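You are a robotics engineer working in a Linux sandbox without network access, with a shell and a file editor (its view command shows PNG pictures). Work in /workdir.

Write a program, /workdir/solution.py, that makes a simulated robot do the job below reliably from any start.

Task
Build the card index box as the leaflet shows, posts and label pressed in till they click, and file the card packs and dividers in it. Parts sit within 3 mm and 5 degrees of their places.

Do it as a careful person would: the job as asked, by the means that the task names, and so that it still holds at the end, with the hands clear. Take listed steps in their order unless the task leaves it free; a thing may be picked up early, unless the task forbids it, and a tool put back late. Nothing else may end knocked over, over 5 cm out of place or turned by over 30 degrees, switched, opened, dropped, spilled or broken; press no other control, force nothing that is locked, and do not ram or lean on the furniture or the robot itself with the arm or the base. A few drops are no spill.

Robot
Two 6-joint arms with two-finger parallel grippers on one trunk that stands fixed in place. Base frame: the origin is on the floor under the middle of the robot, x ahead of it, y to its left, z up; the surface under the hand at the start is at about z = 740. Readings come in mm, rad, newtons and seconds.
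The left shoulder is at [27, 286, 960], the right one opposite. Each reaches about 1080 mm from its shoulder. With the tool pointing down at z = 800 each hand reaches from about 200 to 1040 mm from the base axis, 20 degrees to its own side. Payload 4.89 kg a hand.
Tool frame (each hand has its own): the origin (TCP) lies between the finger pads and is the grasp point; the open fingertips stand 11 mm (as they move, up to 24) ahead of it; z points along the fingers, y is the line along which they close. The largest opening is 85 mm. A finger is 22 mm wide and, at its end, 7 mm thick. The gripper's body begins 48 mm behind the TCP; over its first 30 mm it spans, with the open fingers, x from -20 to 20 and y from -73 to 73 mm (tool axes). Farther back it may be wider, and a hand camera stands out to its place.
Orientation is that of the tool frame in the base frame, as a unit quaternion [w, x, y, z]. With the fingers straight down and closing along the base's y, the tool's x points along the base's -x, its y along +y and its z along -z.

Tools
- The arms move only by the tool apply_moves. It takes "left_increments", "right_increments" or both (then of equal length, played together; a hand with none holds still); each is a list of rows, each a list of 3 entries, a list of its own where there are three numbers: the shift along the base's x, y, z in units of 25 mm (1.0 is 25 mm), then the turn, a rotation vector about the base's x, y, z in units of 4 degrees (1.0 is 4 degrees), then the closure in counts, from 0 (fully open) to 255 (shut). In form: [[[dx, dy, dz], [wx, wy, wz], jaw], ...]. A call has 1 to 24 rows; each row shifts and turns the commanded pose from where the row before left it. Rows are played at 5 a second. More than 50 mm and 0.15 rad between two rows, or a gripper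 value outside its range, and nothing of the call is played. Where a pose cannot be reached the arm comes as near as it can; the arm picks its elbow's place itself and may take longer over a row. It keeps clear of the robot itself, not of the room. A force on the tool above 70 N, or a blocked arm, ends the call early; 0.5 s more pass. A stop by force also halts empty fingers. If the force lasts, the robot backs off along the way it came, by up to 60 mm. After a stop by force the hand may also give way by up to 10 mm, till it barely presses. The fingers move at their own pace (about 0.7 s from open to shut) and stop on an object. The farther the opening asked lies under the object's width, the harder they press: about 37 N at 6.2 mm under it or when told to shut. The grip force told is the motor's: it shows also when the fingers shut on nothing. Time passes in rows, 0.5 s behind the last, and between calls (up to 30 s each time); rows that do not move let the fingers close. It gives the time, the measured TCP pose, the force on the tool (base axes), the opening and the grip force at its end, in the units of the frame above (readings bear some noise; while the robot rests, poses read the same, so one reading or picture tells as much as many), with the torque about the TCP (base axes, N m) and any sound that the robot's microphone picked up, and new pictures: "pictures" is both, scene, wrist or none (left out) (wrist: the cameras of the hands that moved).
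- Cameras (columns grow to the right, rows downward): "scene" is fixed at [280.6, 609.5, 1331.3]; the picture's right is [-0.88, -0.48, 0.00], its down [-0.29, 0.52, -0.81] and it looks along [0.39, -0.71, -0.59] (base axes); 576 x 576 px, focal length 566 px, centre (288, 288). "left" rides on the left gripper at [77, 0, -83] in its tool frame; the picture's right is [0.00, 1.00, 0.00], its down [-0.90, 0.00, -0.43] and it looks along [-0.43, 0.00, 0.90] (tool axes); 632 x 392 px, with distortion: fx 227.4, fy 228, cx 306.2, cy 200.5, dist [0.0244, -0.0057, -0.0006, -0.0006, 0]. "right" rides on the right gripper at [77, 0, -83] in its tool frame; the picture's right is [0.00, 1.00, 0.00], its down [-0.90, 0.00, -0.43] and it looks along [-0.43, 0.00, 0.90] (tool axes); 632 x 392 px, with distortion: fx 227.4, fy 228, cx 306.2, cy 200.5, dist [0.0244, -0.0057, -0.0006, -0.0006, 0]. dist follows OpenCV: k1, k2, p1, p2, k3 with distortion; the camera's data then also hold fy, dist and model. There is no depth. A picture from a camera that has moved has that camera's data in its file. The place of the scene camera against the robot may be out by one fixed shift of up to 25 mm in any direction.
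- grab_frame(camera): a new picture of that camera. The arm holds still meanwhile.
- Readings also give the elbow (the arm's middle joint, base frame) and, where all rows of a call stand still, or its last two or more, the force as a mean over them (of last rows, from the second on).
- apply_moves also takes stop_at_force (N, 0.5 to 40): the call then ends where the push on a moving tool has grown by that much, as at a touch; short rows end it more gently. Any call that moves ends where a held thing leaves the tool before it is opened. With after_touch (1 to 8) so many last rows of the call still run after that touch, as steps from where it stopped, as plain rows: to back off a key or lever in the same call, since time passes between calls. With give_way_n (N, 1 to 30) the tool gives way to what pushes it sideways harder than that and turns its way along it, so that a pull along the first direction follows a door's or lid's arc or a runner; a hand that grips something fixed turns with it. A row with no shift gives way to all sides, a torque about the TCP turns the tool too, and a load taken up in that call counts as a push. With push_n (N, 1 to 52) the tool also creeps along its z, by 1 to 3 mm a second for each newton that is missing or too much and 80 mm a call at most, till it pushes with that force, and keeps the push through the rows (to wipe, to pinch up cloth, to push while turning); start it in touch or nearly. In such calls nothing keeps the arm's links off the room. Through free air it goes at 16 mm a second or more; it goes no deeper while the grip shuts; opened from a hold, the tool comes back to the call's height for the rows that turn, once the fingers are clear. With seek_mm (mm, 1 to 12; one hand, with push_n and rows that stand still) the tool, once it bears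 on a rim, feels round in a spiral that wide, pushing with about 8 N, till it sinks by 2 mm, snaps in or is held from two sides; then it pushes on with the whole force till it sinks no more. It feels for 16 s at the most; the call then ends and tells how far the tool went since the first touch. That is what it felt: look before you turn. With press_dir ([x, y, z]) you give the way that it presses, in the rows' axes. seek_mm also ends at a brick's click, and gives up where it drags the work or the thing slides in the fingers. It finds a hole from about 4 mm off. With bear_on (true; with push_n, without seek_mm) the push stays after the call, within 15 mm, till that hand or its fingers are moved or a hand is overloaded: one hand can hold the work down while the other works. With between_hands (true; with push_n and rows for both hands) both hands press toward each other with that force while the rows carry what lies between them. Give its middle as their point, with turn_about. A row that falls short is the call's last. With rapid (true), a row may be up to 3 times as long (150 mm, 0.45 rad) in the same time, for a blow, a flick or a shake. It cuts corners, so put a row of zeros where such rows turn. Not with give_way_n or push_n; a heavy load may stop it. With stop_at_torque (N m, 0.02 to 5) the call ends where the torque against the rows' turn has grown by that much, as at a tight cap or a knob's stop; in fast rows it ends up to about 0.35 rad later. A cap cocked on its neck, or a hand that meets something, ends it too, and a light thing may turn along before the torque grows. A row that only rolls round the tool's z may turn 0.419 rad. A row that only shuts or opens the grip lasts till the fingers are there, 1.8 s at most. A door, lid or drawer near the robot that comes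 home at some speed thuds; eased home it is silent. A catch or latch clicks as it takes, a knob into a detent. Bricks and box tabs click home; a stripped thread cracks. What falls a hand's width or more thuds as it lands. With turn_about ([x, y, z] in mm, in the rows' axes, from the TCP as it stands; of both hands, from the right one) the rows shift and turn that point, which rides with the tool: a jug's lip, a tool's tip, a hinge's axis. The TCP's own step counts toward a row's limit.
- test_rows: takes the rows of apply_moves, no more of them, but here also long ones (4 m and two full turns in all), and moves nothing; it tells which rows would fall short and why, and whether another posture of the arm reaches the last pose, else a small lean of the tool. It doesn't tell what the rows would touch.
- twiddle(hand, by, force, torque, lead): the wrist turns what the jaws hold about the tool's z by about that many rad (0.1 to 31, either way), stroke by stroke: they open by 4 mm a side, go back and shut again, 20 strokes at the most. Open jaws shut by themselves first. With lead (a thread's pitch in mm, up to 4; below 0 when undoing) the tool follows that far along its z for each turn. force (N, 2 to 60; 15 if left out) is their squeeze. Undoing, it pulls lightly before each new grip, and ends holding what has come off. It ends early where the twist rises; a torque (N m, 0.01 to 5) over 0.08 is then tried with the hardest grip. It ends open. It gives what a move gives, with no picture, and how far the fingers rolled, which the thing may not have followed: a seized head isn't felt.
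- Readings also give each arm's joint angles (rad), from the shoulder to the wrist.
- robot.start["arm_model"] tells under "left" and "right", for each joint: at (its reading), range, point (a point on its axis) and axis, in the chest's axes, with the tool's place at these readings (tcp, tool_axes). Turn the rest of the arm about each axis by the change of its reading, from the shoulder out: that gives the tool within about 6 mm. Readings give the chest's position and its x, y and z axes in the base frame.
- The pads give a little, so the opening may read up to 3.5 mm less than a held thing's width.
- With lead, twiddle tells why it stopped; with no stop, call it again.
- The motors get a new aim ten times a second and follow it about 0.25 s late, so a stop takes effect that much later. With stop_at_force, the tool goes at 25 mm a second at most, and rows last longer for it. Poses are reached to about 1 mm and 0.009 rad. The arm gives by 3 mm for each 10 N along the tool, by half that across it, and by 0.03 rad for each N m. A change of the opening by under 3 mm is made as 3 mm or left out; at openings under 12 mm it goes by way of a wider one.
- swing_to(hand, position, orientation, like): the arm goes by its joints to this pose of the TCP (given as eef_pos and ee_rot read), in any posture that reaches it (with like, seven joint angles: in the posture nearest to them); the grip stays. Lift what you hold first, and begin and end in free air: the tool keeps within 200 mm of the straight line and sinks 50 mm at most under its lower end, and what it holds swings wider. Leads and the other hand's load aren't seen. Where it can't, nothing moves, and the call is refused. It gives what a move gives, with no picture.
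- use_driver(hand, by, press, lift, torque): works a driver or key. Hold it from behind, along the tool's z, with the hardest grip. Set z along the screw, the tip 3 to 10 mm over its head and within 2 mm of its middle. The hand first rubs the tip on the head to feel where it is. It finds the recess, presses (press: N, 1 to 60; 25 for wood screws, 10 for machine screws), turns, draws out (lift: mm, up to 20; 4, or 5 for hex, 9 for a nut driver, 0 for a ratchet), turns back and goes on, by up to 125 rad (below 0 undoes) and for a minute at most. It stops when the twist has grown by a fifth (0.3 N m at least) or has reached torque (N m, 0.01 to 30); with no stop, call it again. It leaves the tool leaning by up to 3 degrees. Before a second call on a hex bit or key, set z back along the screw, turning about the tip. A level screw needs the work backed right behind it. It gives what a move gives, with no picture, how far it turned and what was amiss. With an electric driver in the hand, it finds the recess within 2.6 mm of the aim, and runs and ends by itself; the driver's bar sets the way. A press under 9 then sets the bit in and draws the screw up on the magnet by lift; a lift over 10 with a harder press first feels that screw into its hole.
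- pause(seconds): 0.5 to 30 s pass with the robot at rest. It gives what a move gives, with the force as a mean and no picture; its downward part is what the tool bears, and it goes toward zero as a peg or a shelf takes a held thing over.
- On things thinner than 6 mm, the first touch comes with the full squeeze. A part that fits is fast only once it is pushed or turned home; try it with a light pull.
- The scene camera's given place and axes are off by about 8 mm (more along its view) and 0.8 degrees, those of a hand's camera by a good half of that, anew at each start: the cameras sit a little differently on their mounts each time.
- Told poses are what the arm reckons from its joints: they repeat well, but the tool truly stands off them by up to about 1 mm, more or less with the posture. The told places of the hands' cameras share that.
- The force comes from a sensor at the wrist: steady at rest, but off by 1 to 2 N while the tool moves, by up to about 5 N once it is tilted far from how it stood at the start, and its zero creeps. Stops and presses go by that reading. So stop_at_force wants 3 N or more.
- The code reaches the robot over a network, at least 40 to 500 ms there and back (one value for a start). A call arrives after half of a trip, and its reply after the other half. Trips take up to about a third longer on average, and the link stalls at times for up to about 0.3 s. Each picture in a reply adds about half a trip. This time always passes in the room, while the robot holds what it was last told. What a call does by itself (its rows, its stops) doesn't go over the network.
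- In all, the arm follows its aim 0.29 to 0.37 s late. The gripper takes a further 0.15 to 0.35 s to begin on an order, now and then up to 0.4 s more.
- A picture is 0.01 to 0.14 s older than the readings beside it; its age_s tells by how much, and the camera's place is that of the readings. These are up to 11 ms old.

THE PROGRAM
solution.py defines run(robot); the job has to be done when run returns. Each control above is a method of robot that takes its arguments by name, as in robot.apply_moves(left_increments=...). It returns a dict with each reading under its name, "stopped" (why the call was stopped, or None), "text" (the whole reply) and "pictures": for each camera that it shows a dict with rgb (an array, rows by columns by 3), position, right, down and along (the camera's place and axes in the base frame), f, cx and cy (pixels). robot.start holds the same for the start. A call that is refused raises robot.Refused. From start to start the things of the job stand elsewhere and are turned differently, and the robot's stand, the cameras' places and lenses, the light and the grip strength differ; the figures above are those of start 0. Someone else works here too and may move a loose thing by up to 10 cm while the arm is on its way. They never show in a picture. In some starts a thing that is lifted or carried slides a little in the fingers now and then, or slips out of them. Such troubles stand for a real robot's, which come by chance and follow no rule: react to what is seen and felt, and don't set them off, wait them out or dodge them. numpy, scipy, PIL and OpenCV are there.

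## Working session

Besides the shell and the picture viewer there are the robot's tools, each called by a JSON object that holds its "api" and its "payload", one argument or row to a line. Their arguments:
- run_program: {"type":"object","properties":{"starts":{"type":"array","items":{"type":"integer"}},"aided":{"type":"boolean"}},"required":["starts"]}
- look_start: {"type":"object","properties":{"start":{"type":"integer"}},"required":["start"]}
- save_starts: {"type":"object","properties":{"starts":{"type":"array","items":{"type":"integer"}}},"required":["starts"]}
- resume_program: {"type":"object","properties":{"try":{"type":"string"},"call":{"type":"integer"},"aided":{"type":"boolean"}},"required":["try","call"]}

Start 0 reads:
time_s: 0.0
left_eef_pos: [535.7, 165.5, 1060.3]
left_ee_rot: [0.0, 0.0, 1.0, 0.0]
left_wrist_force: [0.0, 0.0, 0.0]
left_ft_torque: [0.0, 0.0, 0.0]
left_finger_gap: 85.1
left_gripper_force: 0.1
left_joint angles: [0.241, 0.091, 0.0, 1.688, 1.78, 1.571, 0.241]
left_elbow: [95.9, 404.1, 1383.1]
right_eef_pos: [651.0, -301.2, 1009.3]
right_ee_rot: [-0.001, 0.0, 1.0, 0.0]
right_wrist_force: [0.0, 0.0, 0.0]
right_ft_torque: [0.0, 0.0, 0.0]
right_finger_gap: 85.1
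right_gripper_force: 0.2
right_joint angles: [-0.026, 0.272, 0.0, 1.604, 1.876, 1.571, -0.026]
right_elbow: [174.0, -415.9, 1368.9]
chest position: [0.1, 0.1, 959.9]
chest axes: [[1.0, 0.0, 0.0], [0.0, 1.0, 0.0], [0.0, 0.0, 1.0]]
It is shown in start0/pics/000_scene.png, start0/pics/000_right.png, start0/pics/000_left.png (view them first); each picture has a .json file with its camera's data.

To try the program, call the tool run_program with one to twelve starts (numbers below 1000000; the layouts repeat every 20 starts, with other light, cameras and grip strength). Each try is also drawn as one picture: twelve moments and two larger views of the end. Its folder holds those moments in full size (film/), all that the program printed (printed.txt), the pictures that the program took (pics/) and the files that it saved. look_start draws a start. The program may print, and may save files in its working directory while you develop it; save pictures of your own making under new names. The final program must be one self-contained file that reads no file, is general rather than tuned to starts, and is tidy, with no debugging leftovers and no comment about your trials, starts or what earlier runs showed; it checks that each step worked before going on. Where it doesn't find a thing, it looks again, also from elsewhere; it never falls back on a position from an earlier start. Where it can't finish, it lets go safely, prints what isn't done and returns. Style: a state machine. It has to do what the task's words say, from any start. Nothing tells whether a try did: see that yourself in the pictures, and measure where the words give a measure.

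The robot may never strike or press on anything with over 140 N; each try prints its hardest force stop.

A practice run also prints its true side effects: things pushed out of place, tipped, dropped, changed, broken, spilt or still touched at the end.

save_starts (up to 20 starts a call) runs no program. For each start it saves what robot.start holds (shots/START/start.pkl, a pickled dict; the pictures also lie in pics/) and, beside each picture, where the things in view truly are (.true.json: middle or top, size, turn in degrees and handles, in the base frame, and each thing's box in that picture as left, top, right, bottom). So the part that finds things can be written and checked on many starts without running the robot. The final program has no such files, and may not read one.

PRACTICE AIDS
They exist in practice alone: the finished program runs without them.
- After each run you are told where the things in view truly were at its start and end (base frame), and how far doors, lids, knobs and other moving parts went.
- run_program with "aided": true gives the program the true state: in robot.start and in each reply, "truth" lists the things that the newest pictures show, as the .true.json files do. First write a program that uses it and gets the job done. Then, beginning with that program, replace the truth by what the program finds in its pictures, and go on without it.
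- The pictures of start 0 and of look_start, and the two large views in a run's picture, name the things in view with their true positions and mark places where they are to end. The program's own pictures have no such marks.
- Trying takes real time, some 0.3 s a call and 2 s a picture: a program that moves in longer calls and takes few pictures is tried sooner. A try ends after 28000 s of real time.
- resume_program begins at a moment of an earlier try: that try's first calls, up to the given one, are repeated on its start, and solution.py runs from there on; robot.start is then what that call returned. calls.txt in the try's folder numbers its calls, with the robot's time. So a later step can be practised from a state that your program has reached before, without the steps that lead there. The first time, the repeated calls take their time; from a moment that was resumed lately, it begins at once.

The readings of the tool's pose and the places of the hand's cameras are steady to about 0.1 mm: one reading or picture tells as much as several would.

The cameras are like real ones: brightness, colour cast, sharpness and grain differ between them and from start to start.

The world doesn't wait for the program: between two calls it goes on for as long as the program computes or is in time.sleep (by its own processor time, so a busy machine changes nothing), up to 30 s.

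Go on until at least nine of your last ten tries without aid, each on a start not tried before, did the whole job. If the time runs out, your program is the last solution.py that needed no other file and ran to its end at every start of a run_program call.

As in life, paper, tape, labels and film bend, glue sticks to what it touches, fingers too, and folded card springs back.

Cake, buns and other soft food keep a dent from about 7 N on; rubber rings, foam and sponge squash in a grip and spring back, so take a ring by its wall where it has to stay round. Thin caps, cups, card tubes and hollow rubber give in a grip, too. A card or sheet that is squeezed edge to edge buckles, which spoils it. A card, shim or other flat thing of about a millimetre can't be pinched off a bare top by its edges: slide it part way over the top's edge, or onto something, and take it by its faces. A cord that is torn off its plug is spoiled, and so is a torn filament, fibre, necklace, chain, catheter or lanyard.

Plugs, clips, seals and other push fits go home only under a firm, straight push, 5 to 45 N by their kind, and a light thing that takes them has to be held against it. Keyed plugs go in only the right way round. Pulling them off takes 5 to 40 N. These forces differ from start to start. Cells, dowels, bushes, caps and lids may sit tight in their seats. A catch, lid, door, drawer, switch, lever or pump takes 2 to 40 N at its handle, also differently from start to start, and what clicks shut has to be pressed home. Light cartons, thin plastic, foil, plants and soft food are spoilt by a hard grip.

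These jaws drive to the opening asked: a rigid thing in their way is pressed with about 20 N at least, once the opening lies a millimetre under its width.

```bash
cd /workdir; ls -laR . | head -50; cat start0/pics/*.json; nproc; free -g; python3 -c "import cv2, scipy, numpy; print(cv2.__version__, scipy.__version__, numpy.__version__)"
```

```text
.:
total 16
drwxr-xr-x  4 agent agent 4096 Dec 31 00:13 .
drwxr-xr-x 22 root  root  4096 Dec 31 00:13 ..
drwxr-xr-x  2 agent agent 4096 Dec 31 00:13 pics
drwxr-xr-x  3 agent agent 4096 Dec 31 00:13 start0

./pics:
total 8
drwxr-xr-x 2 agent agent 4096 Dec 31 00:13 .
drwxr-xr-x 4 agent agent 4096 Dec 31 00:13 ..

./start0:
total 12
drwxr-xr-x 3 agent agent 4096 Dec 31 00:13 .
drwxr-xr-x 4 agent agent 4096 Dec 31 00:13 ..
drwxr-xr-x 2 agent agent 4096 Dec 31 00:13 pics

./start0/pics:
total 1144
drwxr-xr-x 2 agent agent   4096 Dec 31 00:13 .
drwxr-xr-x 3 agent agent   4096 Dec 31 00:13 ..
-rw-r--r-- 1 agent agent    275 Jan  1  1970 000_left.json
-rw-r--r-- 1 agent agent 303565 Jan  1  1970 000_left.png
-rw-r--r-- 1 agent agent    269 Jan  1  1970 000_right.json
-rw-r--r-- 1 agent agent 381699 Jan  1  1970 000_right.png
-rw-r--r-- 1 agent agent    195 Jan  1  1970 000_scene.json
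-rw-r--r-- 1 agent agent 457777 Jan  1  1970 000_scene.png
{"position": [458.4, 165.7, 1143.1], "right": [-0.0007, 1.0, -0.0009], "down": [0.9021, 0.0011, 0.4314], "along": [0.4314, -0.0005, -0.9021], "f": 227.4, "cx": 306.2, "cy": 200.5, "fy": 228.0, "dist": [0.0244, -0.0057, -0.0006, -0.0006, 0], "model": "radial", "age_s": 0.026}{"position": [574.5, -300.9, 1092.0], "right": [0.0001, 1.0, 0.0], "down": [0.9028, -0.0001, 0.4301], "along": [0.4301, -0.0, -0.9028], "f": 227.4, "cx": 306.2, "cy": 200.5, "fy": 228.0, "dist": [0.0244, -0.0057, -0.0006, -0.0006, 0], "model": "radial", "age_s": 0.036}{"position": [280.6, 609.5, 1331.3], "right": [-0.8751, -0.484, 0.0], "down": [-0.286, 0.5171, -0.8067], "along": [0.3904, -0.7059, -0.5909], "f": 565.7, "cx": 288.0, "cy": 288.0, "age_s": 0.037}2
               total        used        free      shared  buff/cache   available
Mem:               3           0           3           0           0           3
Swap:              0           0           0
4.12.0 1.16.1 2.3.5
```

View /workdir/start0/pics/000_scene.png

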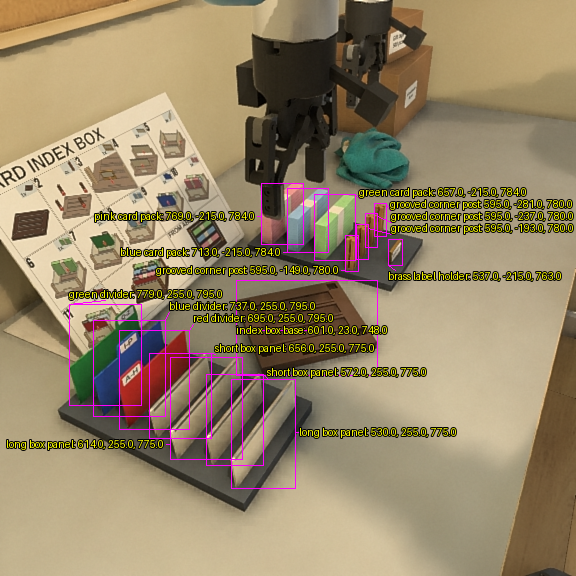

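View /workdir/start0/pics/000_right.png

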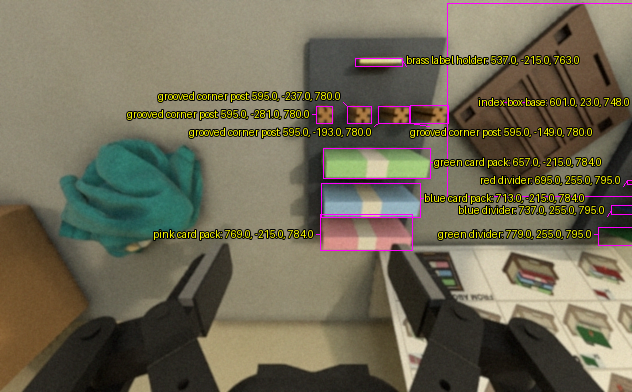

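View /workdir/start0/pics/000_left.png

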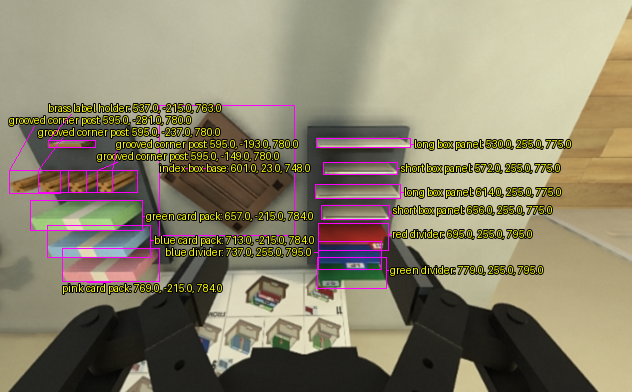

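{"api": "save_starts", "payload": {
  "starts": [0,1,2,3,4,5,6,7,8,9,10,11,12,13,14,15,16,17,18,19]
}}

```text
shots/0: start.pkl, pics/000_scene.true.json, pics/000_right.true.json, pics/000_left.true.json
shots/1: start.pkl, pics/000_scene.true.json, pics/000_right.true.json, pics/000_left.true.json
shots/2: start.pkl, pics/000_scene.true.json, pics/000_right.true.json, pics/000_left.true.json
shots/3: start.pkl, pics/000_scene.true.json, pics/000_right.true.json, pics/000_left.true.json
shots/4: start.pkl, pics/000_scene.true.json, pics/000_right.true.json, pics/000_left.true.json
shots/5: start.pkl, pics/000_scene.true.json, pics/000_right.true.json, pics/000_left.true.json
shots/6: start.pkl, pics/000_scene.true.json, pics/000_right.true.json, pics/000_left.true.json
shots/7: start.pkl, pics/000_scene.true.json, pics/000_right.true.json, pics/000_left.true.json
shots/8: start.pkl, pics/000_scene.true.json, pics/000_right.true.json, pics/000_left.true.json
shots/9: start.pkl, pics/000_scene.true.json, pics/000_right.true.json, pics/000_left.true.json
shots/10: start.pkl, pics/000_scene.true.json, pics/000_right.true.json, pics/000_left.true.json
shots/11: start.pkl, pics/000_scene.true.json, pics/000_right.true.json, pics/000_left.true.json
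shots/12: start.pkl, pics/000_scene.true.json, pics/000_right.true.json, pics/000_left.true.json
shots/13: start.pkl, pics/000_scene.true.json, pics/000_right.true.json, pics/000_left.true.json
shots/14: start.pkl, pics/000_scene.true.json, pics/000_right.true.json, pics/000_left.true.json
shots/15: start.pkl, pics/000_scene.true.json, pics/000_right.true.json, pics/000_left.true.json
shots/16: start.pkl, pics/000_scene.true.json, pics/000_right.true.json, pics/000_left.true.json
shots/17: start.pkl, pics/000_scene.true.json, pics/000_right.true.json, pics/000_left.true.json
shots/18: start.pkl, pics/000_scene.true.json, pics/000_right.true.json, pics/000_left.true.json
shots/19: start.pkl, pics/000_scene.true.json, pics/000_right.true.json, pics/000_left.true.json
```

{"api": "look_start", "payload": {
  "start": 1
}}

```text
time_s: 0.0
left_eef_pos: [534.5, 168.6, 1042.7]
left_ee_rot: [0.0, 0.0, 1.0, 0.0]
left_wrist_force: [0.0, 0.0, 0.0]
left_ft_torque: [0.0, 0.0, 0.0]
left_finger_gap: 85.2
left_gripper_force: 0.0
left_joint angles: [0.234, 0.094, 0.0, 1.73, 1.826, 1.571, 0.234]
left_elbow: [97.9, 404.1, 1382.9]
right_eef_pos: [581.5, -259.8, 1008.2]
right_ee_rot: [0.0, -0.001, 1.0, 0.001]
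right_wrist_force: [0.0, 0.0, 0.0]
right_ft_torque: [0.0, 0.0, 0.0]
right_finger_gap: 85.2
right_gripper_force: 0.1
right_joint angles: [0.049, 0.14, 0.0, 1.772, 1.911, 1.569, 0.049]
right_elbow: [119.1, -410.2, 1381.0]
chest position: [-0.0, -0.2, 959.8]
chest axes: [[1.0, 0.0, 0.0], [0.0, 1.0, 0.0], [0.0, 0.0, 1.0]]
pictures: runs/002_start1/pics/000_scene.png, runs/002_start1/pics/000_right.png, runs/002_start1/pics/000_left.png
```

```bash
cd /workdir; ls shots/0 shots/0/pics; cat shots/0/pics/000_scene.true.json; echo; python3 -c "
import pickle
d=pickle.load(open('shots/0/start.pkl','rb'))
for k,v in d.items():
    if k=='pictures':
        for c,p in v.items(): print(c,{a:(b if a!='rgb' else b.shape) for a,b in p.items()})
    else: print(k,repr(v))
"
```

```text
shots/0:
pics
start.pkl

shots/0/pics:
000_left.json
000_left.png
000_left.true.json
000_right.json
000_right.png
000_right.true.json
000_scene.json
000_scene.png
000_scene.true.json
{"time_s": 0.0, "things": [{"name": "index box base", "centre": [601.0, 23.0, 748.0], "size": [178.0, 167.0, 16.0], "yaw": -134.0, "tilt": 0, "foot_top_z": [740.0, 756.0], "box": [236, 280, 377, 375]}, {"name": "long box panel", "centre": [530.0, 255.0, 775.0], "size": [141.0, 3.0, 58.0], "yaw": -90.0, "tilt": 2, "foot_top_z": [746.0, 804.0], "box": [231, 379, 295, 488]}, {"name": "short box panel", "centre": [572.0, 255.0, 775.0], "size": [115.0, 3.0, 58.0], "yaw": -90.0, "tilt": 2, "foot_top_z": [746.0, 804.0], "box": [206, 374, 263, 465]}, {"name": "long box panel", "centre": [614.0, 255.0, 775.0], "size": [141.0, 3.0, 58.0], "yaw": -90.0, "tilt": 3, "foot_top_z": [746.0, 804.0], "box": [170, 357, 242, 459]}, {"name": "short box panel", "centre": [656.0, 255.0, 775.0], "size": [115.0, 3.0, 58.0], "yaw": -90.0, "tilt": 2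, "foot_top_z": [746.0, 804.0], "box": [149, 353, 211, 438]}, {"name": "red divider", "centre": [695.0, 255.0, 795.0], "size": [127.0, 2.0, 98.0], "yaw": -90.0, "tilt": 2, "foot_top_z": [746.0, 844.0], "box": [119, 330, 189, 429]}, {"name": "blue divider", "centre": [737.0, 255.0, 795.0], "size": [127.0, 2.0, 98.0], "yaw": -90.0, "tilt": 2, "foot_top_z": [746.0, 844.0], "box": [93, 320, 165, 416]}, {"name": "green divider", "centre": [779.0, 255.0, 795.0], "size": [127.0, 2.0, 98.0], "yaw": -90.0, "tilt": 2, "foot_top_z": [746.0, 844.0], "box": [69, 304, 141, 405]}, {"name": "pink card pack", "centre": [769.0, -215.0, 784.0], "size": [127.0, 22.0, 76.0], "yaw": -90.0, "tilt": 0, "foot_top_z": [746.0, 822.0], "box": [261, 183, 303, 244]}, {"name": "blue card pack", "centre": [713.0, -215.0, 784.0], "size": [127.0, 22.0, 76.0], "yaw": -90.0, "tilt": 0, "foot_top_z": [746.0, 822.0], "box": [287, 188, 328, 252]}, {"name": "green card pack", "centre": [657.0, -215.0, 784.0], "size": [127.0, 22.0, 76.0], "yaw": -90.0, "tilt": 0, "foot_top_z": [746.0, 822.0], "box": [314, 194, 355, 260]}, {"name": "grooved corner post", "centre": [595.0, -149.0, 780.0], "size": [16.0, 16.0, 68.0], "yaw": -90.0, "tilt": 0, "foot_top_z": [746.0, 814.0], "box": [345, 235, 358, 271]}, {"name": "grooved corner post", "centre": [595.0, -193.0, 780.0], "size": [16.0, 16.0, 68.0], "yaw": -90.0, "tilt": 0, "foot_top_z": [746.0, 814.0], "box": [356, 224, 368, 259]}, {"name": "grooved corner post", "centre": [595.0, -237.0, 780.0], "size": [16.0, 16.0, 68.0], "yaw": -90.0, "tilt": 0, "foot_top_z": [746.0, 814.0], "box": [365, 213, 377, 247]}, {"name": "grooved corner post", "centre": [595.0, -281.0, 780.0], "size": [16.0, 16.0, 68.0], "yaw": -90.0, "tilt": 0, "foot_top_z": [746.0, 814.0], "box": [374, 203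, 386, 236]}, {"name": "brass label holder", "centre": [537.0, -215.0, 763.0], "size": [50.0, 5.0, 34.0], "yaw": -90.0, "tilt": 0, "foot_top_z": [746.0, 780.0], "box": [388, 239, 402, 265]}]}
stopped None
text 'time_s: 0.0\nleft_eef_pos: [535.7, 165.5, 1060.3]\nleft_ee_rot: [0.0, 0.0, 1.0, 0.0]\nleft_wrist_force: [0.0, 0.0, 0.0]\nleft_ft_torque: [0.0, 0.0, 0.0]\nleft_finger_gap: 85.1\nleft_gripper_force: 0.1\nleft_joint angles: [0.241, 0.091, 0.0, 1.688, 1.78, 1.571, 0.241]\nleft_elbow: [95.9, 404.1, 1383.1]\nright_eef_pos: [651.0, -301.2, 1009.3]\nright_ee_rot: [-0.001, 0.0, 1.0, 0.0]\nright_wrist_force: [0.0, 0.0, 0.0]\nright_ft_torque: [0.0, 0.0, 0.0]\nright_finger_gap: 85.1\nright_gripper_force: 0.2\nright_joint angles: [-0.026, 0.272, 0.0, 1.604, 1.876, 1.571, -0.026]\nright_elbow: [174.0, -415.9, 1368.9]\nchest position: [0.1, 0.1, 959.9]\nchest axes: [[1.0, 0.0, 0.0], [0.0, 1.0, 0.0], [0.0, 0.0, 1.0]]'
time_s 0.0
left_eef_pos [535.7, 165.5, 1060.3]
left_ee_rot [0.0, 0.0, 1.0, 0.0]
left_wrist_force [0.0, 0.0, 0.0]
left_ft_torque [0.0, 0.0, 0.0]
left_finger_gap 85.1
left_gripper_force 0.1
left_joint angles [0.241, 0.091, 0.0, 1.688, 1.78, 1.571, 0.241]
left_elbow [95.9, 404.1, 1383.1]
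right_eef_pos [651.0, -301.2, 1009.3]
right_ee_rot [-0.001, 0.0, 1.0, 0.0]
right_wrist_force [0.0, 0.0, 0.0]
right_ft_torque [0.0, 0.0, 0.0]
right_finger_gap 85.1
right_gripper_force 0.2
right_joint angles [-0.026, 0.272, 0.0, 1.604, 1.876, 1.571, -0.026]
right_elbow [174.0, -415.9, 1368.9]
chest position [0.1, 0.1, 959.9]
chest axes [[1.0, 0.0, 0.0], [0.0, 1.0, 0.0], [0.0, 0.0, 1.0]]
scene {'position': array([ 280.6,  609.5, 1331.3]), 'right': array([-0.8751, -0.484 ,  0.    ]), 'down': array([-0.286 ,  0.5171, -0.8067]), 'along': array([ 0.3904, -0.7059, -0.5909]), 'f': 565.7, 'cx': 288.0, 'cy': 288.0, 'age_s': 0.037, 'rgb': (576, 576, 3)}
right {'position': array([ 574.5, -300.9, 1092. ]), 'right': array([1.e-04, 1.e+00, 0.e+00]), 'down': array([ 9.028e-01, -1.000e-04,  4.301e-01]), 'along': array([ 0.4301, -0.    , -0.9028]), 'f': 227.4, 'cx': 306.2, 'cy': 200.5, 'fy': 228.0, 'dist': array([ 0.0244, -0.0057, -0.0006, -0.0006,  0.    ]), 'model': 'radial', 'age_s': 0.036, 'rgb': (392, 632, 3)}
left {'position': array([ 458.4,  165.7, 1143.1]), 'right': array([-7.e-04,  1.e+00, -9.e-04]), 'down': array([0.9021, 0.0011, 0.4314]), 'along': array([ 4.314e-01, -5.000e-04, -9.021e-01]), 'f': 227.4, 'cx': 306.2, 'cy': 200.5, 'fy': 228.0, 'dist': array([ 0.0244, -0.0057, -0.0006, -0.0006,  0.    ]), 'model': 'radial', 'age_s': 0.026, 'rgb': (392, 632, 3)}
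arm_model {'left': {'at': [0.23998, 0.09146, 0.0, 1.68721, 1.77954, 1.57027, 0.24068], 'range': [[-2.96706, 2.96706], [-1.65806, 1.95477], [0.0, 0.0], [0.03491, 2.86234], [-1.15192, 4.76475], [-2.96706, 2.96706], [-3.05433, 3.05433]], 'point': [[60.0, 420.0, 0.0], [27.2, 286.0, 0.0], [27.2, 286.0, 0.0], [96.0, 404.0, 423.2], [468.6, 312.8, 342.4], [438.4, 189.4, 342.4], [535.6, 165.6, 242.5]], 'axis': [[0.0, 0.0, -1.0], [0.2377, 0.9713, 0.0], [0.0, 0.0, 0.0], [0.2377, 0.9713, 0.0], [-0.2377, -0.9713, 0.0], [0.9713, -0.2377, 0.001], [-0.0008, 0.0008, 1.0]], 'slides': [False, False, False, False, False, False, False], 'tcp': [535.7, 165.5, 100.4], 'tool_axes': [[-1.0, -0.0007, -0.0008], [-0.0007, 1.0, -0.0008], [0.0008, -0.0008, -1.0]]}, 'right': {'at': [-0.02566, 0.2721, 0.0, 1.60483, 1.87605, 1.57045, -0.02531], 'range': [[-2.96706, 2.96706], [-1.65806, 1.95477], [0.0, 0.0], [0.03491, 2.86234], [-1.15192, 4.76475], [-2.96706, 2.96706], [-3.05433, 3.05433]], 'point': [[60.0, -420.0, 0.0], [63.5, -282.0, 0.0], [63.5, -282.0, 0.0], [174.4, -415.9, 409.4], [548.0, -425.5, 291.2], [551.3, -298.6, 291.2], [651.2, -301.1, 191.1]], 'axis': [[0.0, 0.0, 1.0], [0.0257, 0.9997, 0.0], [0.0, 0.0, 0.0], [0.0257, 0.9997, 0.0], [-0.0257, -0.9997, 0.0], [-0.9997, 0.0257, 0.0009], [-0.0009, 0.0003, -1.0]], 'slides': [False, False, False, False, False, False, False], 'tcp': [651.0, -301.1, 49.1], 'tool_axes': [[-1.0, 0.0004, 0.0009], [0.0004, 1.0, 0.0003], [-0.0009, 0.0003, -1.0]]}}
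```

View /workdir/runs/002_start1/pics/000_scene.png

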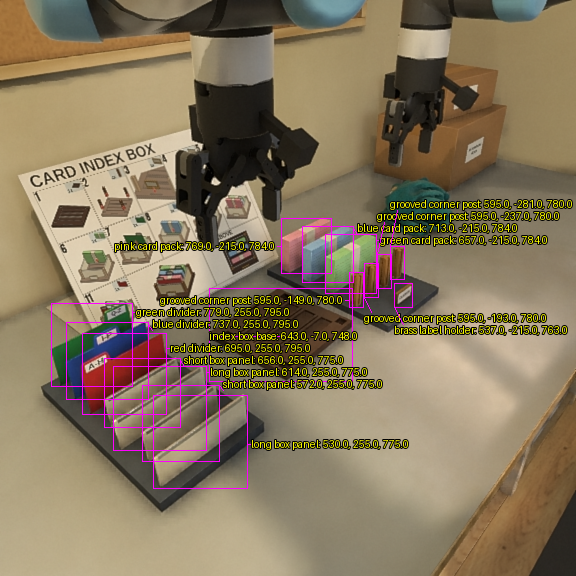

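```bash
cd /workdir; python3 -c "
import json,pickle
for s in range(20):
    T={}
    for c in ['scene','left','right']:
        for t in json.load(open(f'shots/{s}/pics/000_{c}.true.json'))['things']:
            T[(t['name'],tuple(t['centre']))]=t
    d=pickle.load(open(f'shots/{s}/start.pkl','rb'))
    print(s,d['left_eef_pos'],d['right_eef_pos'],d['chest position'],d['pictures']['scene']['position'],d['pictures']['left']['f'],d['pictures']['right']['f'])
    print('   ','; '.join(f\"{k[0].split()[0]} {k[0].split()[-1][:4]} {int(k[1][0])},{int(k[1][1])},{int(k[1][2])} y{int(t['yaw'])}\" for k,t in sorted(T.items())))
    if s<20: print('   sizes',sorted(set((k[0].split()[-1],tuple(t['size'])) for k,t in T.items())))
"
python3 -c "
import pickle,cv2,numpy as np
ims=[pickle.load(open(f'/workdir/shots/{s}/start.pkl','rb'))['pictures']['scene']['rgb'] for s in range(20)]
for k in range(2):
    rows=[np.hstack([ims[k*10+r*4+c] if r*4+c<10 else ims[0]*0 for c in range(4)]) for r in range(3)]
    cv2.imwrite(f'/workdir/pics/scenes{k}.png',np.vstack(rows)[:,:,::-1])
"
```

```text
0 [535.7, 165.5, 1060.3] [651.0, -301.2, 1009.3] [0.1, 0.1, 959.9] [ 280.6  609.5 1331.3] 227.4 227.4
    blue pack 713,-215,784 y-90; blue divi 737,255,795 y-90; brass hold 537,-215,763 y-90; green pack 657,-215,784 y-90; green divi 779,255,795 y-90; grooved post 595,-281,780 y-90; grooved post 595,-237,780 y-90; grooved post 595,-193,780 y-90; grooved post 595,-149,780 y-90; index base 601,23,748 y-134; long pane 530,255,775 y-90; long pane 614,255,775 y-90; pink pack 769,-215,784 y-90; red divi 695,255,795 y-90; short pane 572,255,775 y-90; short pane 656,255,775 y-90
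   sizes [('base', (178.0, 167.0, 16.0)), ('divider', (127.0, 2.0, 98.0)), ('holder', (50.0, 5.0, 34.0)), ('pack', (127.0, 22.0, 76.0)), ('panel', (115.0, 3.0, 58.0)), ('panel', (141.0, 3.0, 58.0)), ('post', (16.0, 16.0, 68.0))]
1 [534.5, 168.6, 1042.7] [581.5, -259.8, 1008.2] [-0.0, -0.2, 959.8] [ 128.8  528.7 1307.9] 227.4 227.4
    blue pack 713,-215,784 y-90; blue divi 737,255,795 y-90; brass hold 537,-215,763 y-90; green pack 657,-215,784 y-90; green divi 779,255,795 y-90; grooved post 595,-281,780 y-90; grooved post 595,-237,780 y-90; grooved post 595,-193,780 y-90; grooved post 595,-149,780 y-90; index base 643,-7,748 y93; long pane 530,255,775 y-90; long pane 614,255,775 y-90; pink pack 769,-215,784 y-90; red divi 695,255,795 y-90; short pane 572,255,775 y-90; short pane 656,255,775 y-90
   sizes [('base', (178.0, 167.0, 16.0)), ('divider', (127.0, 2.0, 98.0)), ('holder', (50.0, 5.0, 34.0)), ('pack', (127.0, 22.0, 76.0)), ('panel', (115.0, 3.0, 58.0)), ('panel', (141.0, 3.0, 58.0)), ('post', (16.0, 16.0, 68.0))]
2 [615.1, 131.3, 1012.2] [525.0, -417.0, 1035.7] [0.0, 0.0, 959.9] [ 352.7 -254.3 1677.9] 227.4 227.4
    blue pack 663,-315,784 y-90; blue divi 687,155,795 y-90; brass hold 487,-315,763 y-90; green pack 607,-315,784 y-90; green divi 729,155,795 y-90; grooved post 545,-381,780 y-90; grooved post 545,-337,780 y-90; grooved post 545,-293,780 y-90; grooved post 545,-249,780 y-90; index base 621,-85,748 y64; long pane 480,155,775 y-90; long pane 564,155,775 y-90; pink pack 719,-315,784 y-90; red divi 645,155,795 y-90; short pane 522,155,775 y-90; short pane 606,155,775 y-90
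   sizes [('base', (178.0, 167.0, 16.0)), ('divider', (127.0, 2.0, 98.0)), ('holder', (50.0, 5.0, 34.0)), ('pack', (127.0, 22.0, 76.0)), ('panel', (115.0, 3.0, 58.0)), ('panel', (141.0, 3.0, 58.0)), ('post', (16.0, 16.0, 68.0))]
3 [570.7, 231.2, 1032.5] [637.3, -338.1, 1064.2] [-0.0, -0.0, 960.2] [ 203.2 -382.1 1555.3] 227.4 227.4
    blue pack 776,-312,778 y-180; blue divi 737,255,795 y-90; brass hold 537,-215,763 y-90; green pack 657,-215,784 y-90; green divi 779,255,795 y-90; grooved post 595,-281,780 y-90; grooved post 595,-237,780 y-90; grooved post 595,-193,780 y-90; grooved post 595,-149,780 y-90; index base 655,27,748 y-140; long pane 530,255,775 y-90; long pane 614,255,775 y-90; pink pack 769,-215,784 y-90; red divi 695,255,795 y-90; short pane 572,255,775 y-90; short pane 656,255,775 y-90
   sizes [('base', (178.0, 167.0, 16.0)), ('divider', (127.0, 2.0, 98.0)), ('holder', (50.0, 5.0, 34.0)), ('pack', (127.0, 22.0, 76.0)), ('panel', (115.0, 3.0, 58.0)), ('panel', (141.0, 3.0, 58.0)), ('post', (16.0, 16.0, 68.0))]
4 [657.0, 201.3, 1044.5] [636.3, -317.1, 1080.0] [0.1, 0.0, 959.9] [ 273.5 -651.1 1328. ] 227.4 227.4
    blue pack 663,-265,784 y-90; blue divi 688,207,795 y-91; brass hold 487,-265,763 y-90; green pack 607,-265,784 y-90; green divi 730,206,795 y-91; grooved post 545,-331,780 y-90; grooved post 545,-287,780 y-90; grooved post 545,-243,780 y-90; grooved post 545,-199,780 y-90; index base 561,-41,748 y29; long pane 481,209,775 y-91; long pane 565,208,775 y-91; pink pack 719,-265,784 y-90; red divi 645,207,795 y-91; short pane 523,209,775 y-91; short pane 607,208,775 y-91
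   sizes [('base', (178.0, 167.0, 16.0)), ('divider', (127.0, 2.0, 98.0)), ('holder', (50.0, 5.0, 34.0)), ('pack', (127.0, 22.0, 76.0)), ('panel', (115.0, 3.0, 58.0)), ('panel', (141.0, 3.0, 58.0)), ('post', (16.0, 16.0, 68.0))]
5 [527.6, 271.8, 1046.7] [583.4, -228.0, 1057.3] [0.0, -0.1, 960.0] [ 282.6  650.3 1819.8] 227.4 227.4
    blue pack 713,-215,784 y-90; blue divi 740,263,795 y-89; brass hold 537,-215,763 y-90; green pack 657,-215,784 y-90; green divi 782,264,795 y-89; grooved post 595,-281,780 y-90; grooved post 595,-237,780 y-90; grooved post 595,-193,780 y-90; grooved post 595,-149,780 y-90; index base 663,11,748 y-165; long pane 533,259,775 y-89; long pane 618,261,775 y-89; pink pack 769,-215,784 y-90; red divi 698,262,795 y-89; short pane 575,260,775 y-89; short pane 659,261,775 y-89
   sizes [('base', (178.0, 167.0, 16.0)), ('divider', (127.0, 2.0, 98.0)), ('holder', (50.0, 5.0, 34.0)), ('pack', (127.0, 22.0, 76.0)), ('panel', (115.0, 3.0, 58.0)), ('panel', (141.0, 3.0, 58.0)), ('post', (16.0, 16.0, 68.0))]
6 [676.0, 215.7, 984.9] [664.7, -249.7, 1061.7] [-0.3, 0.1, 960.0] [-123.6 -851.  2073.6] 227.4 227.4
    blue pack 662,-202,784 y-78; blue divi 687,255,795 y-90; brass hold 489,-238,763 y-78; green pack 680,-320,778 y-3; green divi 729,255,795 y-90; grooved post 532,-162,780 y-78; grooved post 542,-205,780 y-78; grooved post 551,-248,780 y-78; grooved post 560,-291,780 y-78; index base 614,23,748 y-155; long pane 564,255,775 y-90; panel rack 605,255,749 y-90; pink pack 716,-190,784 y-78; red divi 645,255,795 y-90; short pane 522,255,775 y-90; short pane 606,255,775 y-90
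   sizes [('base', (178.0, 167.0, 16.0)), ('divider', (127.0, 2.0, 98.0)), ('holder', (50.0, 5.0, 34.0)), ('pack', (127.0, 22.0, 76.0)), ('panel', (115.0, 3.0, 58.0)), ('panel', (141.0, 3.0, 58.0)), ('post', (16.0, 16.0, 68.0)), ('rack', (170.0, 290.0, 18.0))]
7 [551.7, 96.6, 1023.8] [508.1, -390.8, 1087.3] [0.1, 0.2, 959.9] [ 315.2  804.1 1558.1] 227.4 227.4
    blue pack 763,-315,784 y-90; blue divi 787,155,795 y-90; brass hold 587,-315,763 y-90; green pack 707,-315,784 y-90; green divi 829,155,795 y-90; grooved post 645,-381,780 y-90; grooved post 645,-337,780 y-90; grooved post 645,-293,780 y-90; grooved post 645,-249,780 y-90; index base 717,-81,748 y-117; long pane 580,155,775 y-90; long pane 664,155,775 y-90; pink pack 819,-315,784 y-90; red divi 745,155,795 y-90; short pane 622,155,775 y-90; short pane 706,155,775 y-90
   sizes [('base', (178.0, 167.0, 16.0)), ('divider', (127.0, 2.0, 98.0)), ('holder', (50.0, 5.0, 34.0)), ('pack', (127.0, 22.0, 76.0)), ('panel', (115.0, 3.0, 58.0)), ('panel', (141.0, 3.0, 58.0)), ('post', (16.0, 16.0, 68.0))]
8 [601.3, 242.2, 998.5] [673.3, -334.9, 1034.1] [0.1, 0.0, 960.0] [ 339.4  -67.9 1688.6] 227.4 227.4
    blue pack 713,-215,784 y-90; blue divi 750,258,795 y-90; brass hold 537,-215,763 y-90; green pack 657,-215,784 y-90; green divi 792,258,795 y-90; grooved post 595,-281,780 y-90; grooved post 595,-237,780 y-90; grooved post 595,-193,780 y-90; grooved post 595,-149,780 y-90; index base 628,9,748 y-101; long pane 543,258,775 y-90; long pane 627,258,775 y-90; pink pack 769,-215,784 y-90; red divi 707,258,795 y-90; short pane 585,258,775 y-90; short pane 669,258,775 y-90
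   sizes [('base', (178.0, 167.0, 16.0)), ('divider', (127.0, 2.0, 98.0)), ('holder', (50.0, 5.0, 34.0)), ('pack', (127.0, 22.0, 76.0)), ('panel', (115.0, 3.0, 58.0)), ('panel', (141.0, 3.0, 58.0)), ('post', (16.0, 16.0, 68.0))]
9 [623.1, 255.4, 1083.1] [496.4, -260.5, 1075.4] [0.0, -0.0, 960.0] [ 185.7  -81.4 1980.6] 227.4 227.4
    blue pack 713,-215,784 y-90; blue divi 737,255,795 y-90; brass hold 537,-215,763 y-90; green pack 657,-215,784 y-90; green divi 779,255,795 y-90; grooved post 595,-281,780 y-90; grooved post 595,-237,780 y-90; grooved post 595,-193,780 y-90; grooved post 595,-149,780 y-90; index base 634,-2,748 y-99; long pane 530,255,775 y-90; long pane 614,255,775 y-90; pink pack 769,-215,784 y-90; red divi 695,255,795 y-90; short pane 572,255,775 y-90; short pane 656,255,775 y-90
   sizes [('base', (178.0, 167.0, 16.0)), ('divider', (127.0, 2.0, 98.0)), ('holder', (50.0, 5.0, 34.0)), ('pack', (127.0, 22.0, 76.0)), ('panel', (115.0, 3.0, 58.0)), ('panel', (141.0, 3.0, 58.0)), ('post', (16.0, 16.0, 68.0))]
10 [546.8, 122.2, 1056.1] [543.9, -359.0, 1071.6] [-0.1, -0.1, 960.1] [ 315.6  563.5 1314.8] 227.4 227.4
    blue pack 763,-265,784 y-90; blue divi 787,205,795 y-90; brass hold 587,-265,763 y-90; green pack 707,-265,784 y-90; green divi 829,205,795 y-90; grooved post 645,-331,780 y-90; grooved post 645,-287,780 y-90; grooved post 645,-243,780 y-90; grooved post 645,-199,780 y-90; index base 681,-61,748 y-94; long pane 580,205,775 y-90; long pane 664,205,775 y-90; pink pack 819,-265,784 y-90; red divi 745,205,795 y-90; short pane 622,205,775 y-90; short pane 706,205,775 y-90
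   sizes [('base', (178.0, 167.0, 16.0)), ('divider', (127.0, 2.0, 98.0)), ('holder', (50.0, 5.0, 34.0)), ('pack', (127.0, 22.0, 76.0)), ('panel', (115.0, 3.0, 58.0)), ('panel', (141.0, 3.0, 58.0)), ('post', (16.0, 16.0, 68.0))]
11 [517.5, 215.2, 1060.6] [664.9, -374.5, 982.2] [0.1, -0.2, 959.9] [ 381.4 -449.5 1590.2] 227.4 227.4
    blue pack 713,-215,784 y-90; blue divi 737,255,795 y-90; brass hold 537,-215,763 y-90; green pack 657,-215,784 y-90; green divi 779,255,795 y-90; grooved post 595,-281,780 y-90; grooved post 595,-237,780 y-90; grooved post 595,-193,780 y-90; grooved post 595,-149,780 y-90; index base 669,14,748 y178; long pane 530,255,775 y-90; long pane 614,255,775 y-90; pink pack 769,-215,784 y-90; red divi 695,255,795 y-90; short pane 572,255,775 y-90; short pane 656,255,775 y-90
   sizes [('base', (178.0, 167.0, 16.0)), ('divider', (127.0, 2.0, 98.0)), ('holder', (50.0, 5.0, 34.0)), ('pack', (127.0, 22.0, 76.0)), ('panel', (115.0, 3.0, 58.0)), ('panel', (141.0, 3.0, 58.0)), ('post', (16.0, 16.0, 68.0))]
12 [517.4, 215.0, 1003.5] [661.9, -303.0, 1075.4] [0.1, -0.2, 960.1] [ 314.2 -364.3 1578. ] 227.4 227.4
    blue pack 714,-235,784 y-95; blue divi 737,255,795 y-90; brass hold 539,-220,763 y-95; green pack 659,-230,784 y-95; green divi 779,255,795 y-90; grooved post 591,-291,780 y-95; grooved post 595,-247,780 y-95; grooved post 599,-203,780 y-95; grooved post 603,-159,780 y-95; index base 644,3,748 y20; long pane 530,255,775 y-90; long pane 614,255,775 y-90; pink pack 770,-240,784 y-95; red divi 695,255,795 y-90; short pane 572,255,775 y-90; short pane 656,255,775 y-90
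   sizes [('base', (178.0, 167.0, 16.0)), ('divider', (127.0, 2.0, 98.0)), ('holder', (50.0, 5.0, 34.0)), ('pack', (127.0, 22.0, 76.0)), ('panel', (115.0, 3.0, 58.0)), ('panel', (141.0, 3.0, 58.0)), ('post', (16.0, 16.0, 68.0))]
13 [525.2, 195.6, 999.2] [652.2, -371.4, 1043.5] [-0.1, 0.0, 960.1] [ 186.7 -658.1 1406.6] 227.4 227.4
    blue pack 663,-265,784 y-90; blue divi 687,205,795 y-90; brass hold 487,-265,763 y-90; green pack 607,-265,784 y-90; green divi 729,205,795 y-90; grooved post 545,-331,780 y-90; grooved post 545,-287,780 y-90; grooved post 545,-243,780 y-90; grooved post 545,-199,780 y-90; index base 577,-60,748 y-84; long pane 480,205,775 y-90; long pane 564,205,775 y-90; pink pack 770,-334,778 y-84; red divi 645,205,795 y-90; short pane 522,205,775 y-90; short pane 606,205,775 y-90
   sizes [('base', (178.0, 167.0, 16.0)), ('divider', (127.0, 2.0, 98.0)), ('holder', (50.0, 5.0, 34.0)), ('pack', (127.0, 22.0, 76.0)), ('panel', (115.0, 3.0, 58.0)), ('panel', (141.0, 3.0, 58.0)), ('post', (16.0, 16.0, 68.0))]
14 [535.8, 267.1, 981.2] [689.0, -392.9, 1031.1] [0.0, 0.2, 960.1] [ 401.9  101.8 1685.1] 227.4 227.4
    blue pack 813,-215,784 y-90; blue divi 837,255,795 y-90; brass hold 637,-215,763 y-90; green pack 757,-215,784 y-90; green divi 879,255,795 y-90; grooved post 695,-281,780 y-90; grooved post 695,-237,780 y-90; grooved post 695,-193,780 y-90; grooved post 695,-149,780 y-90; index base 722,-4,748 y-88; long pane 630,255,775 y-90; long pane 714,255,775 y-90; pink pack 869,-215,784 y-90; red divi 795,255,795 y-90; short pane 672,255,775 y-90; short pane 756,255,775 y-90
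   sizes [('base', (178.0, 167.0, 16.0)), ('divider', (127.0, 2.0, 98.0)), ('holder', (50.0, 5.0, 34.0)), ('pack', (127.0, 22.0, 76.0)), ('panel', (115.0, 3.0, 58.0)), ('panel', (141.0, 3.0, 58.0)), ('post', (16.0, 16.0, 68.0))]
15 [637.0, 296.2, 1010.7] [671.3, -245.3, 1010.8] [-0.0, 0.1, 959.8] [ 196.2 -183.9 1973. ] 227.4 227.4
    blue pack 713,-215,784 y-90; blue divi 743,262,795 y-88; brass hold 537,-215,763 y-90; green pack 657,-215,784 y-90; green divi 785,263,795 y-88; grooved post 595,-281,780 y-90; grooved post 595,-237,780 y-90; grooved post 595,-193,780 y-90; grooved post 595,-149,780 y-90; index base 662,2,748 y159; long pane 536,255,775 y-88; long pane 620,258,775 y-88; pink pack 769,-215,784 y-90; red divi 701,260,795 y-88; short pane 578,257,775 y-88; short pane 662,259,775 y-88
   sizes [('base', (178.0, 167.0, 16.0)), ('divider', (127.0, 2.0, 98.0)), ('holder', (50.0, 5.0, 34.0)), ('pack', (127.0, 22.0, 76.0)), ('panel', (115.0, 3.0, 58.0)), ('panel', (141.0, 3.0, 58.0)), ('post', (16.0, 16.0, 68.0))]
16 [571.5, 201.9, 1006.1] [611.5, -337.4, 1066.0] [0.1, -0.0, 960.0] [ 372.8 -222.5 1664.1] 227.4 227.4
    blue pack 675,-320,778 y-178; blue divi 737,255,795 y-90; brass hold 537,-215,763 y-90; green pack 657,-215,784 y-90; green divi 779,255,795 y-90; grooved post 595,-281,780 y-90; grooved post 595,-237,780 y-90; grooved post 595,-193,780 y-90; grooved post 595,-149,780 y-90; index base 665,19,748 y-88; long pane 530,255,775 y-90; long pane 614,255,775 y-90; pink pack 769,-215,784 y-90; red divi 695,255,795 y-90; short pane 572,255,775 y-90; short pane 656,255,775 y-90
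   sizes [('base', (178.0, 167.0, 16.0)), ('divider', (127.0, 2.0, 98.0)), ('holder', (50.0, 5.0, 34.0)), ('pack', (127.0, 22.0, 76.0)), ('panel', (115.0, 3.0, 58.0)), ('panel', (141.0, 3.0, 58.0)), ('post', (16.0, 16.0, 68.0))]
17 [544.5, 131.0, 1075.1] [555.3, -308.3, 1038.2] [0.0, -0.0, 960.0] [ 338.2 -168.7 1693.7] 227.4 227.4
    blue pack 663,-265,784 y-90; blue divi 687,205,795 y-90; brass hold 487,-265,763 y-90; green pack 640,-371,778 y175; green divi 729,205,795 y-90; grooved post 545,-331,780 y-90; grooved post 545,-287,780 y-90; grooved post 545,-243,780 y-90; grooved post 545,-199,780 y-90; index base 556,-52,748 y-8; long pane 480,205,775 y-90; long pane 564,205,775 y-90; pink pack 719,-265,784 y-90; red divi 645,205,795 y-90; short pane 522,205,775 y-90; short pane 606,205,775 y-90
   sizes [('base', (178.0, 167.0, 16.0)), ('divider', (127.0, 2.0, 98.0)), ('holder', (50.0, 5.0, 34.0)), ('pack', (127.0, 22.0, 76.0)), ('panel', (115.0, 3.0, 58.0)), ('panel', (141.0, 3.0, 58.0)), ('post', (16.0, 16.0, 68.0))]
18 [580.0, 181.4, 1048.0] [623.5, -288.2, 1017.2] [0.0, -0.1, 959.9] [ 235.8 -337.4 1542.1] 227.4 227.4
    blue pack 715,-222,784 y-93; blue divi 743,257,795 y-91; brass hold 540,-214,763 y-93; green pack 659,-219,784 y-93; green divi 785,256,795 y-91; grooved post 594,-282,780 y-93; grooved post 597,-238,780 y-93; grooved post 599,-195,780 y-93; grooved post 601,-151,780 y-93; index base 610,23,748 y-7; long pane 537,259,775 y-91; long pane 621,258,775 y-91; pink pack 771,-225,784 y-93; red divi 701,257,795 y-91; short pane 579,259,775 y-91; short pane 663,258,775 y-91
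   sizes [('base', (178.0, 167.0, 16.0)), ('divider', (127.0, 2.0, 98.0)), ('holder', (50.0, 5.0, 34.0)), ('pack', (127.0, 22.0, 76.0)), ('panel', (115.0, 3.0, 58.0)), ('panel', (141.0, 3.0, 58.0)), ('post', (16.0, 16.0, 68.0))]
19 [612.8, 147.5, 1068.9] [695.7, -298.4, 989.3] [0.1, 0.0, 959.9] [ 372.6  900.9 1491.4] 227.4 227.4
    blue pack 813,-265,784 y-90; blue divi 837,205,795 y-90; brass hold 637,-265,763 y-90; green pack 757,-265,784 y-90; green divi 879,205,795 y-90; grooved post 695,-331,780 y-90; grooved post 695,-287,780 y-90; grooved post 695,-243,780 y-90; grooved post 695,-199,780 y-90; index base 732,-54,748 y-166; long pane 630,205,775 y-90; long pane 714,205,775 y-90; pink pack 869,-265,784 y-90; red divi 795,205,795 y-90; short pane 672,205,775 y-90; short pane 756,205,775 y-90
   sizes [('base', (178.0, 167.0, 16.0)), ('divider', (127.0, 2.0, 98.0)), ('holder', (50.0, 5.0, 34.0)), ('pack', (127.0, 22.0, 76.0)), ('panel', (115.0, 3.0, 58.0)), ('panel', (141.0, 3.0, 58.0)), ('post', (16.0, 16.0, 68.0))]
```

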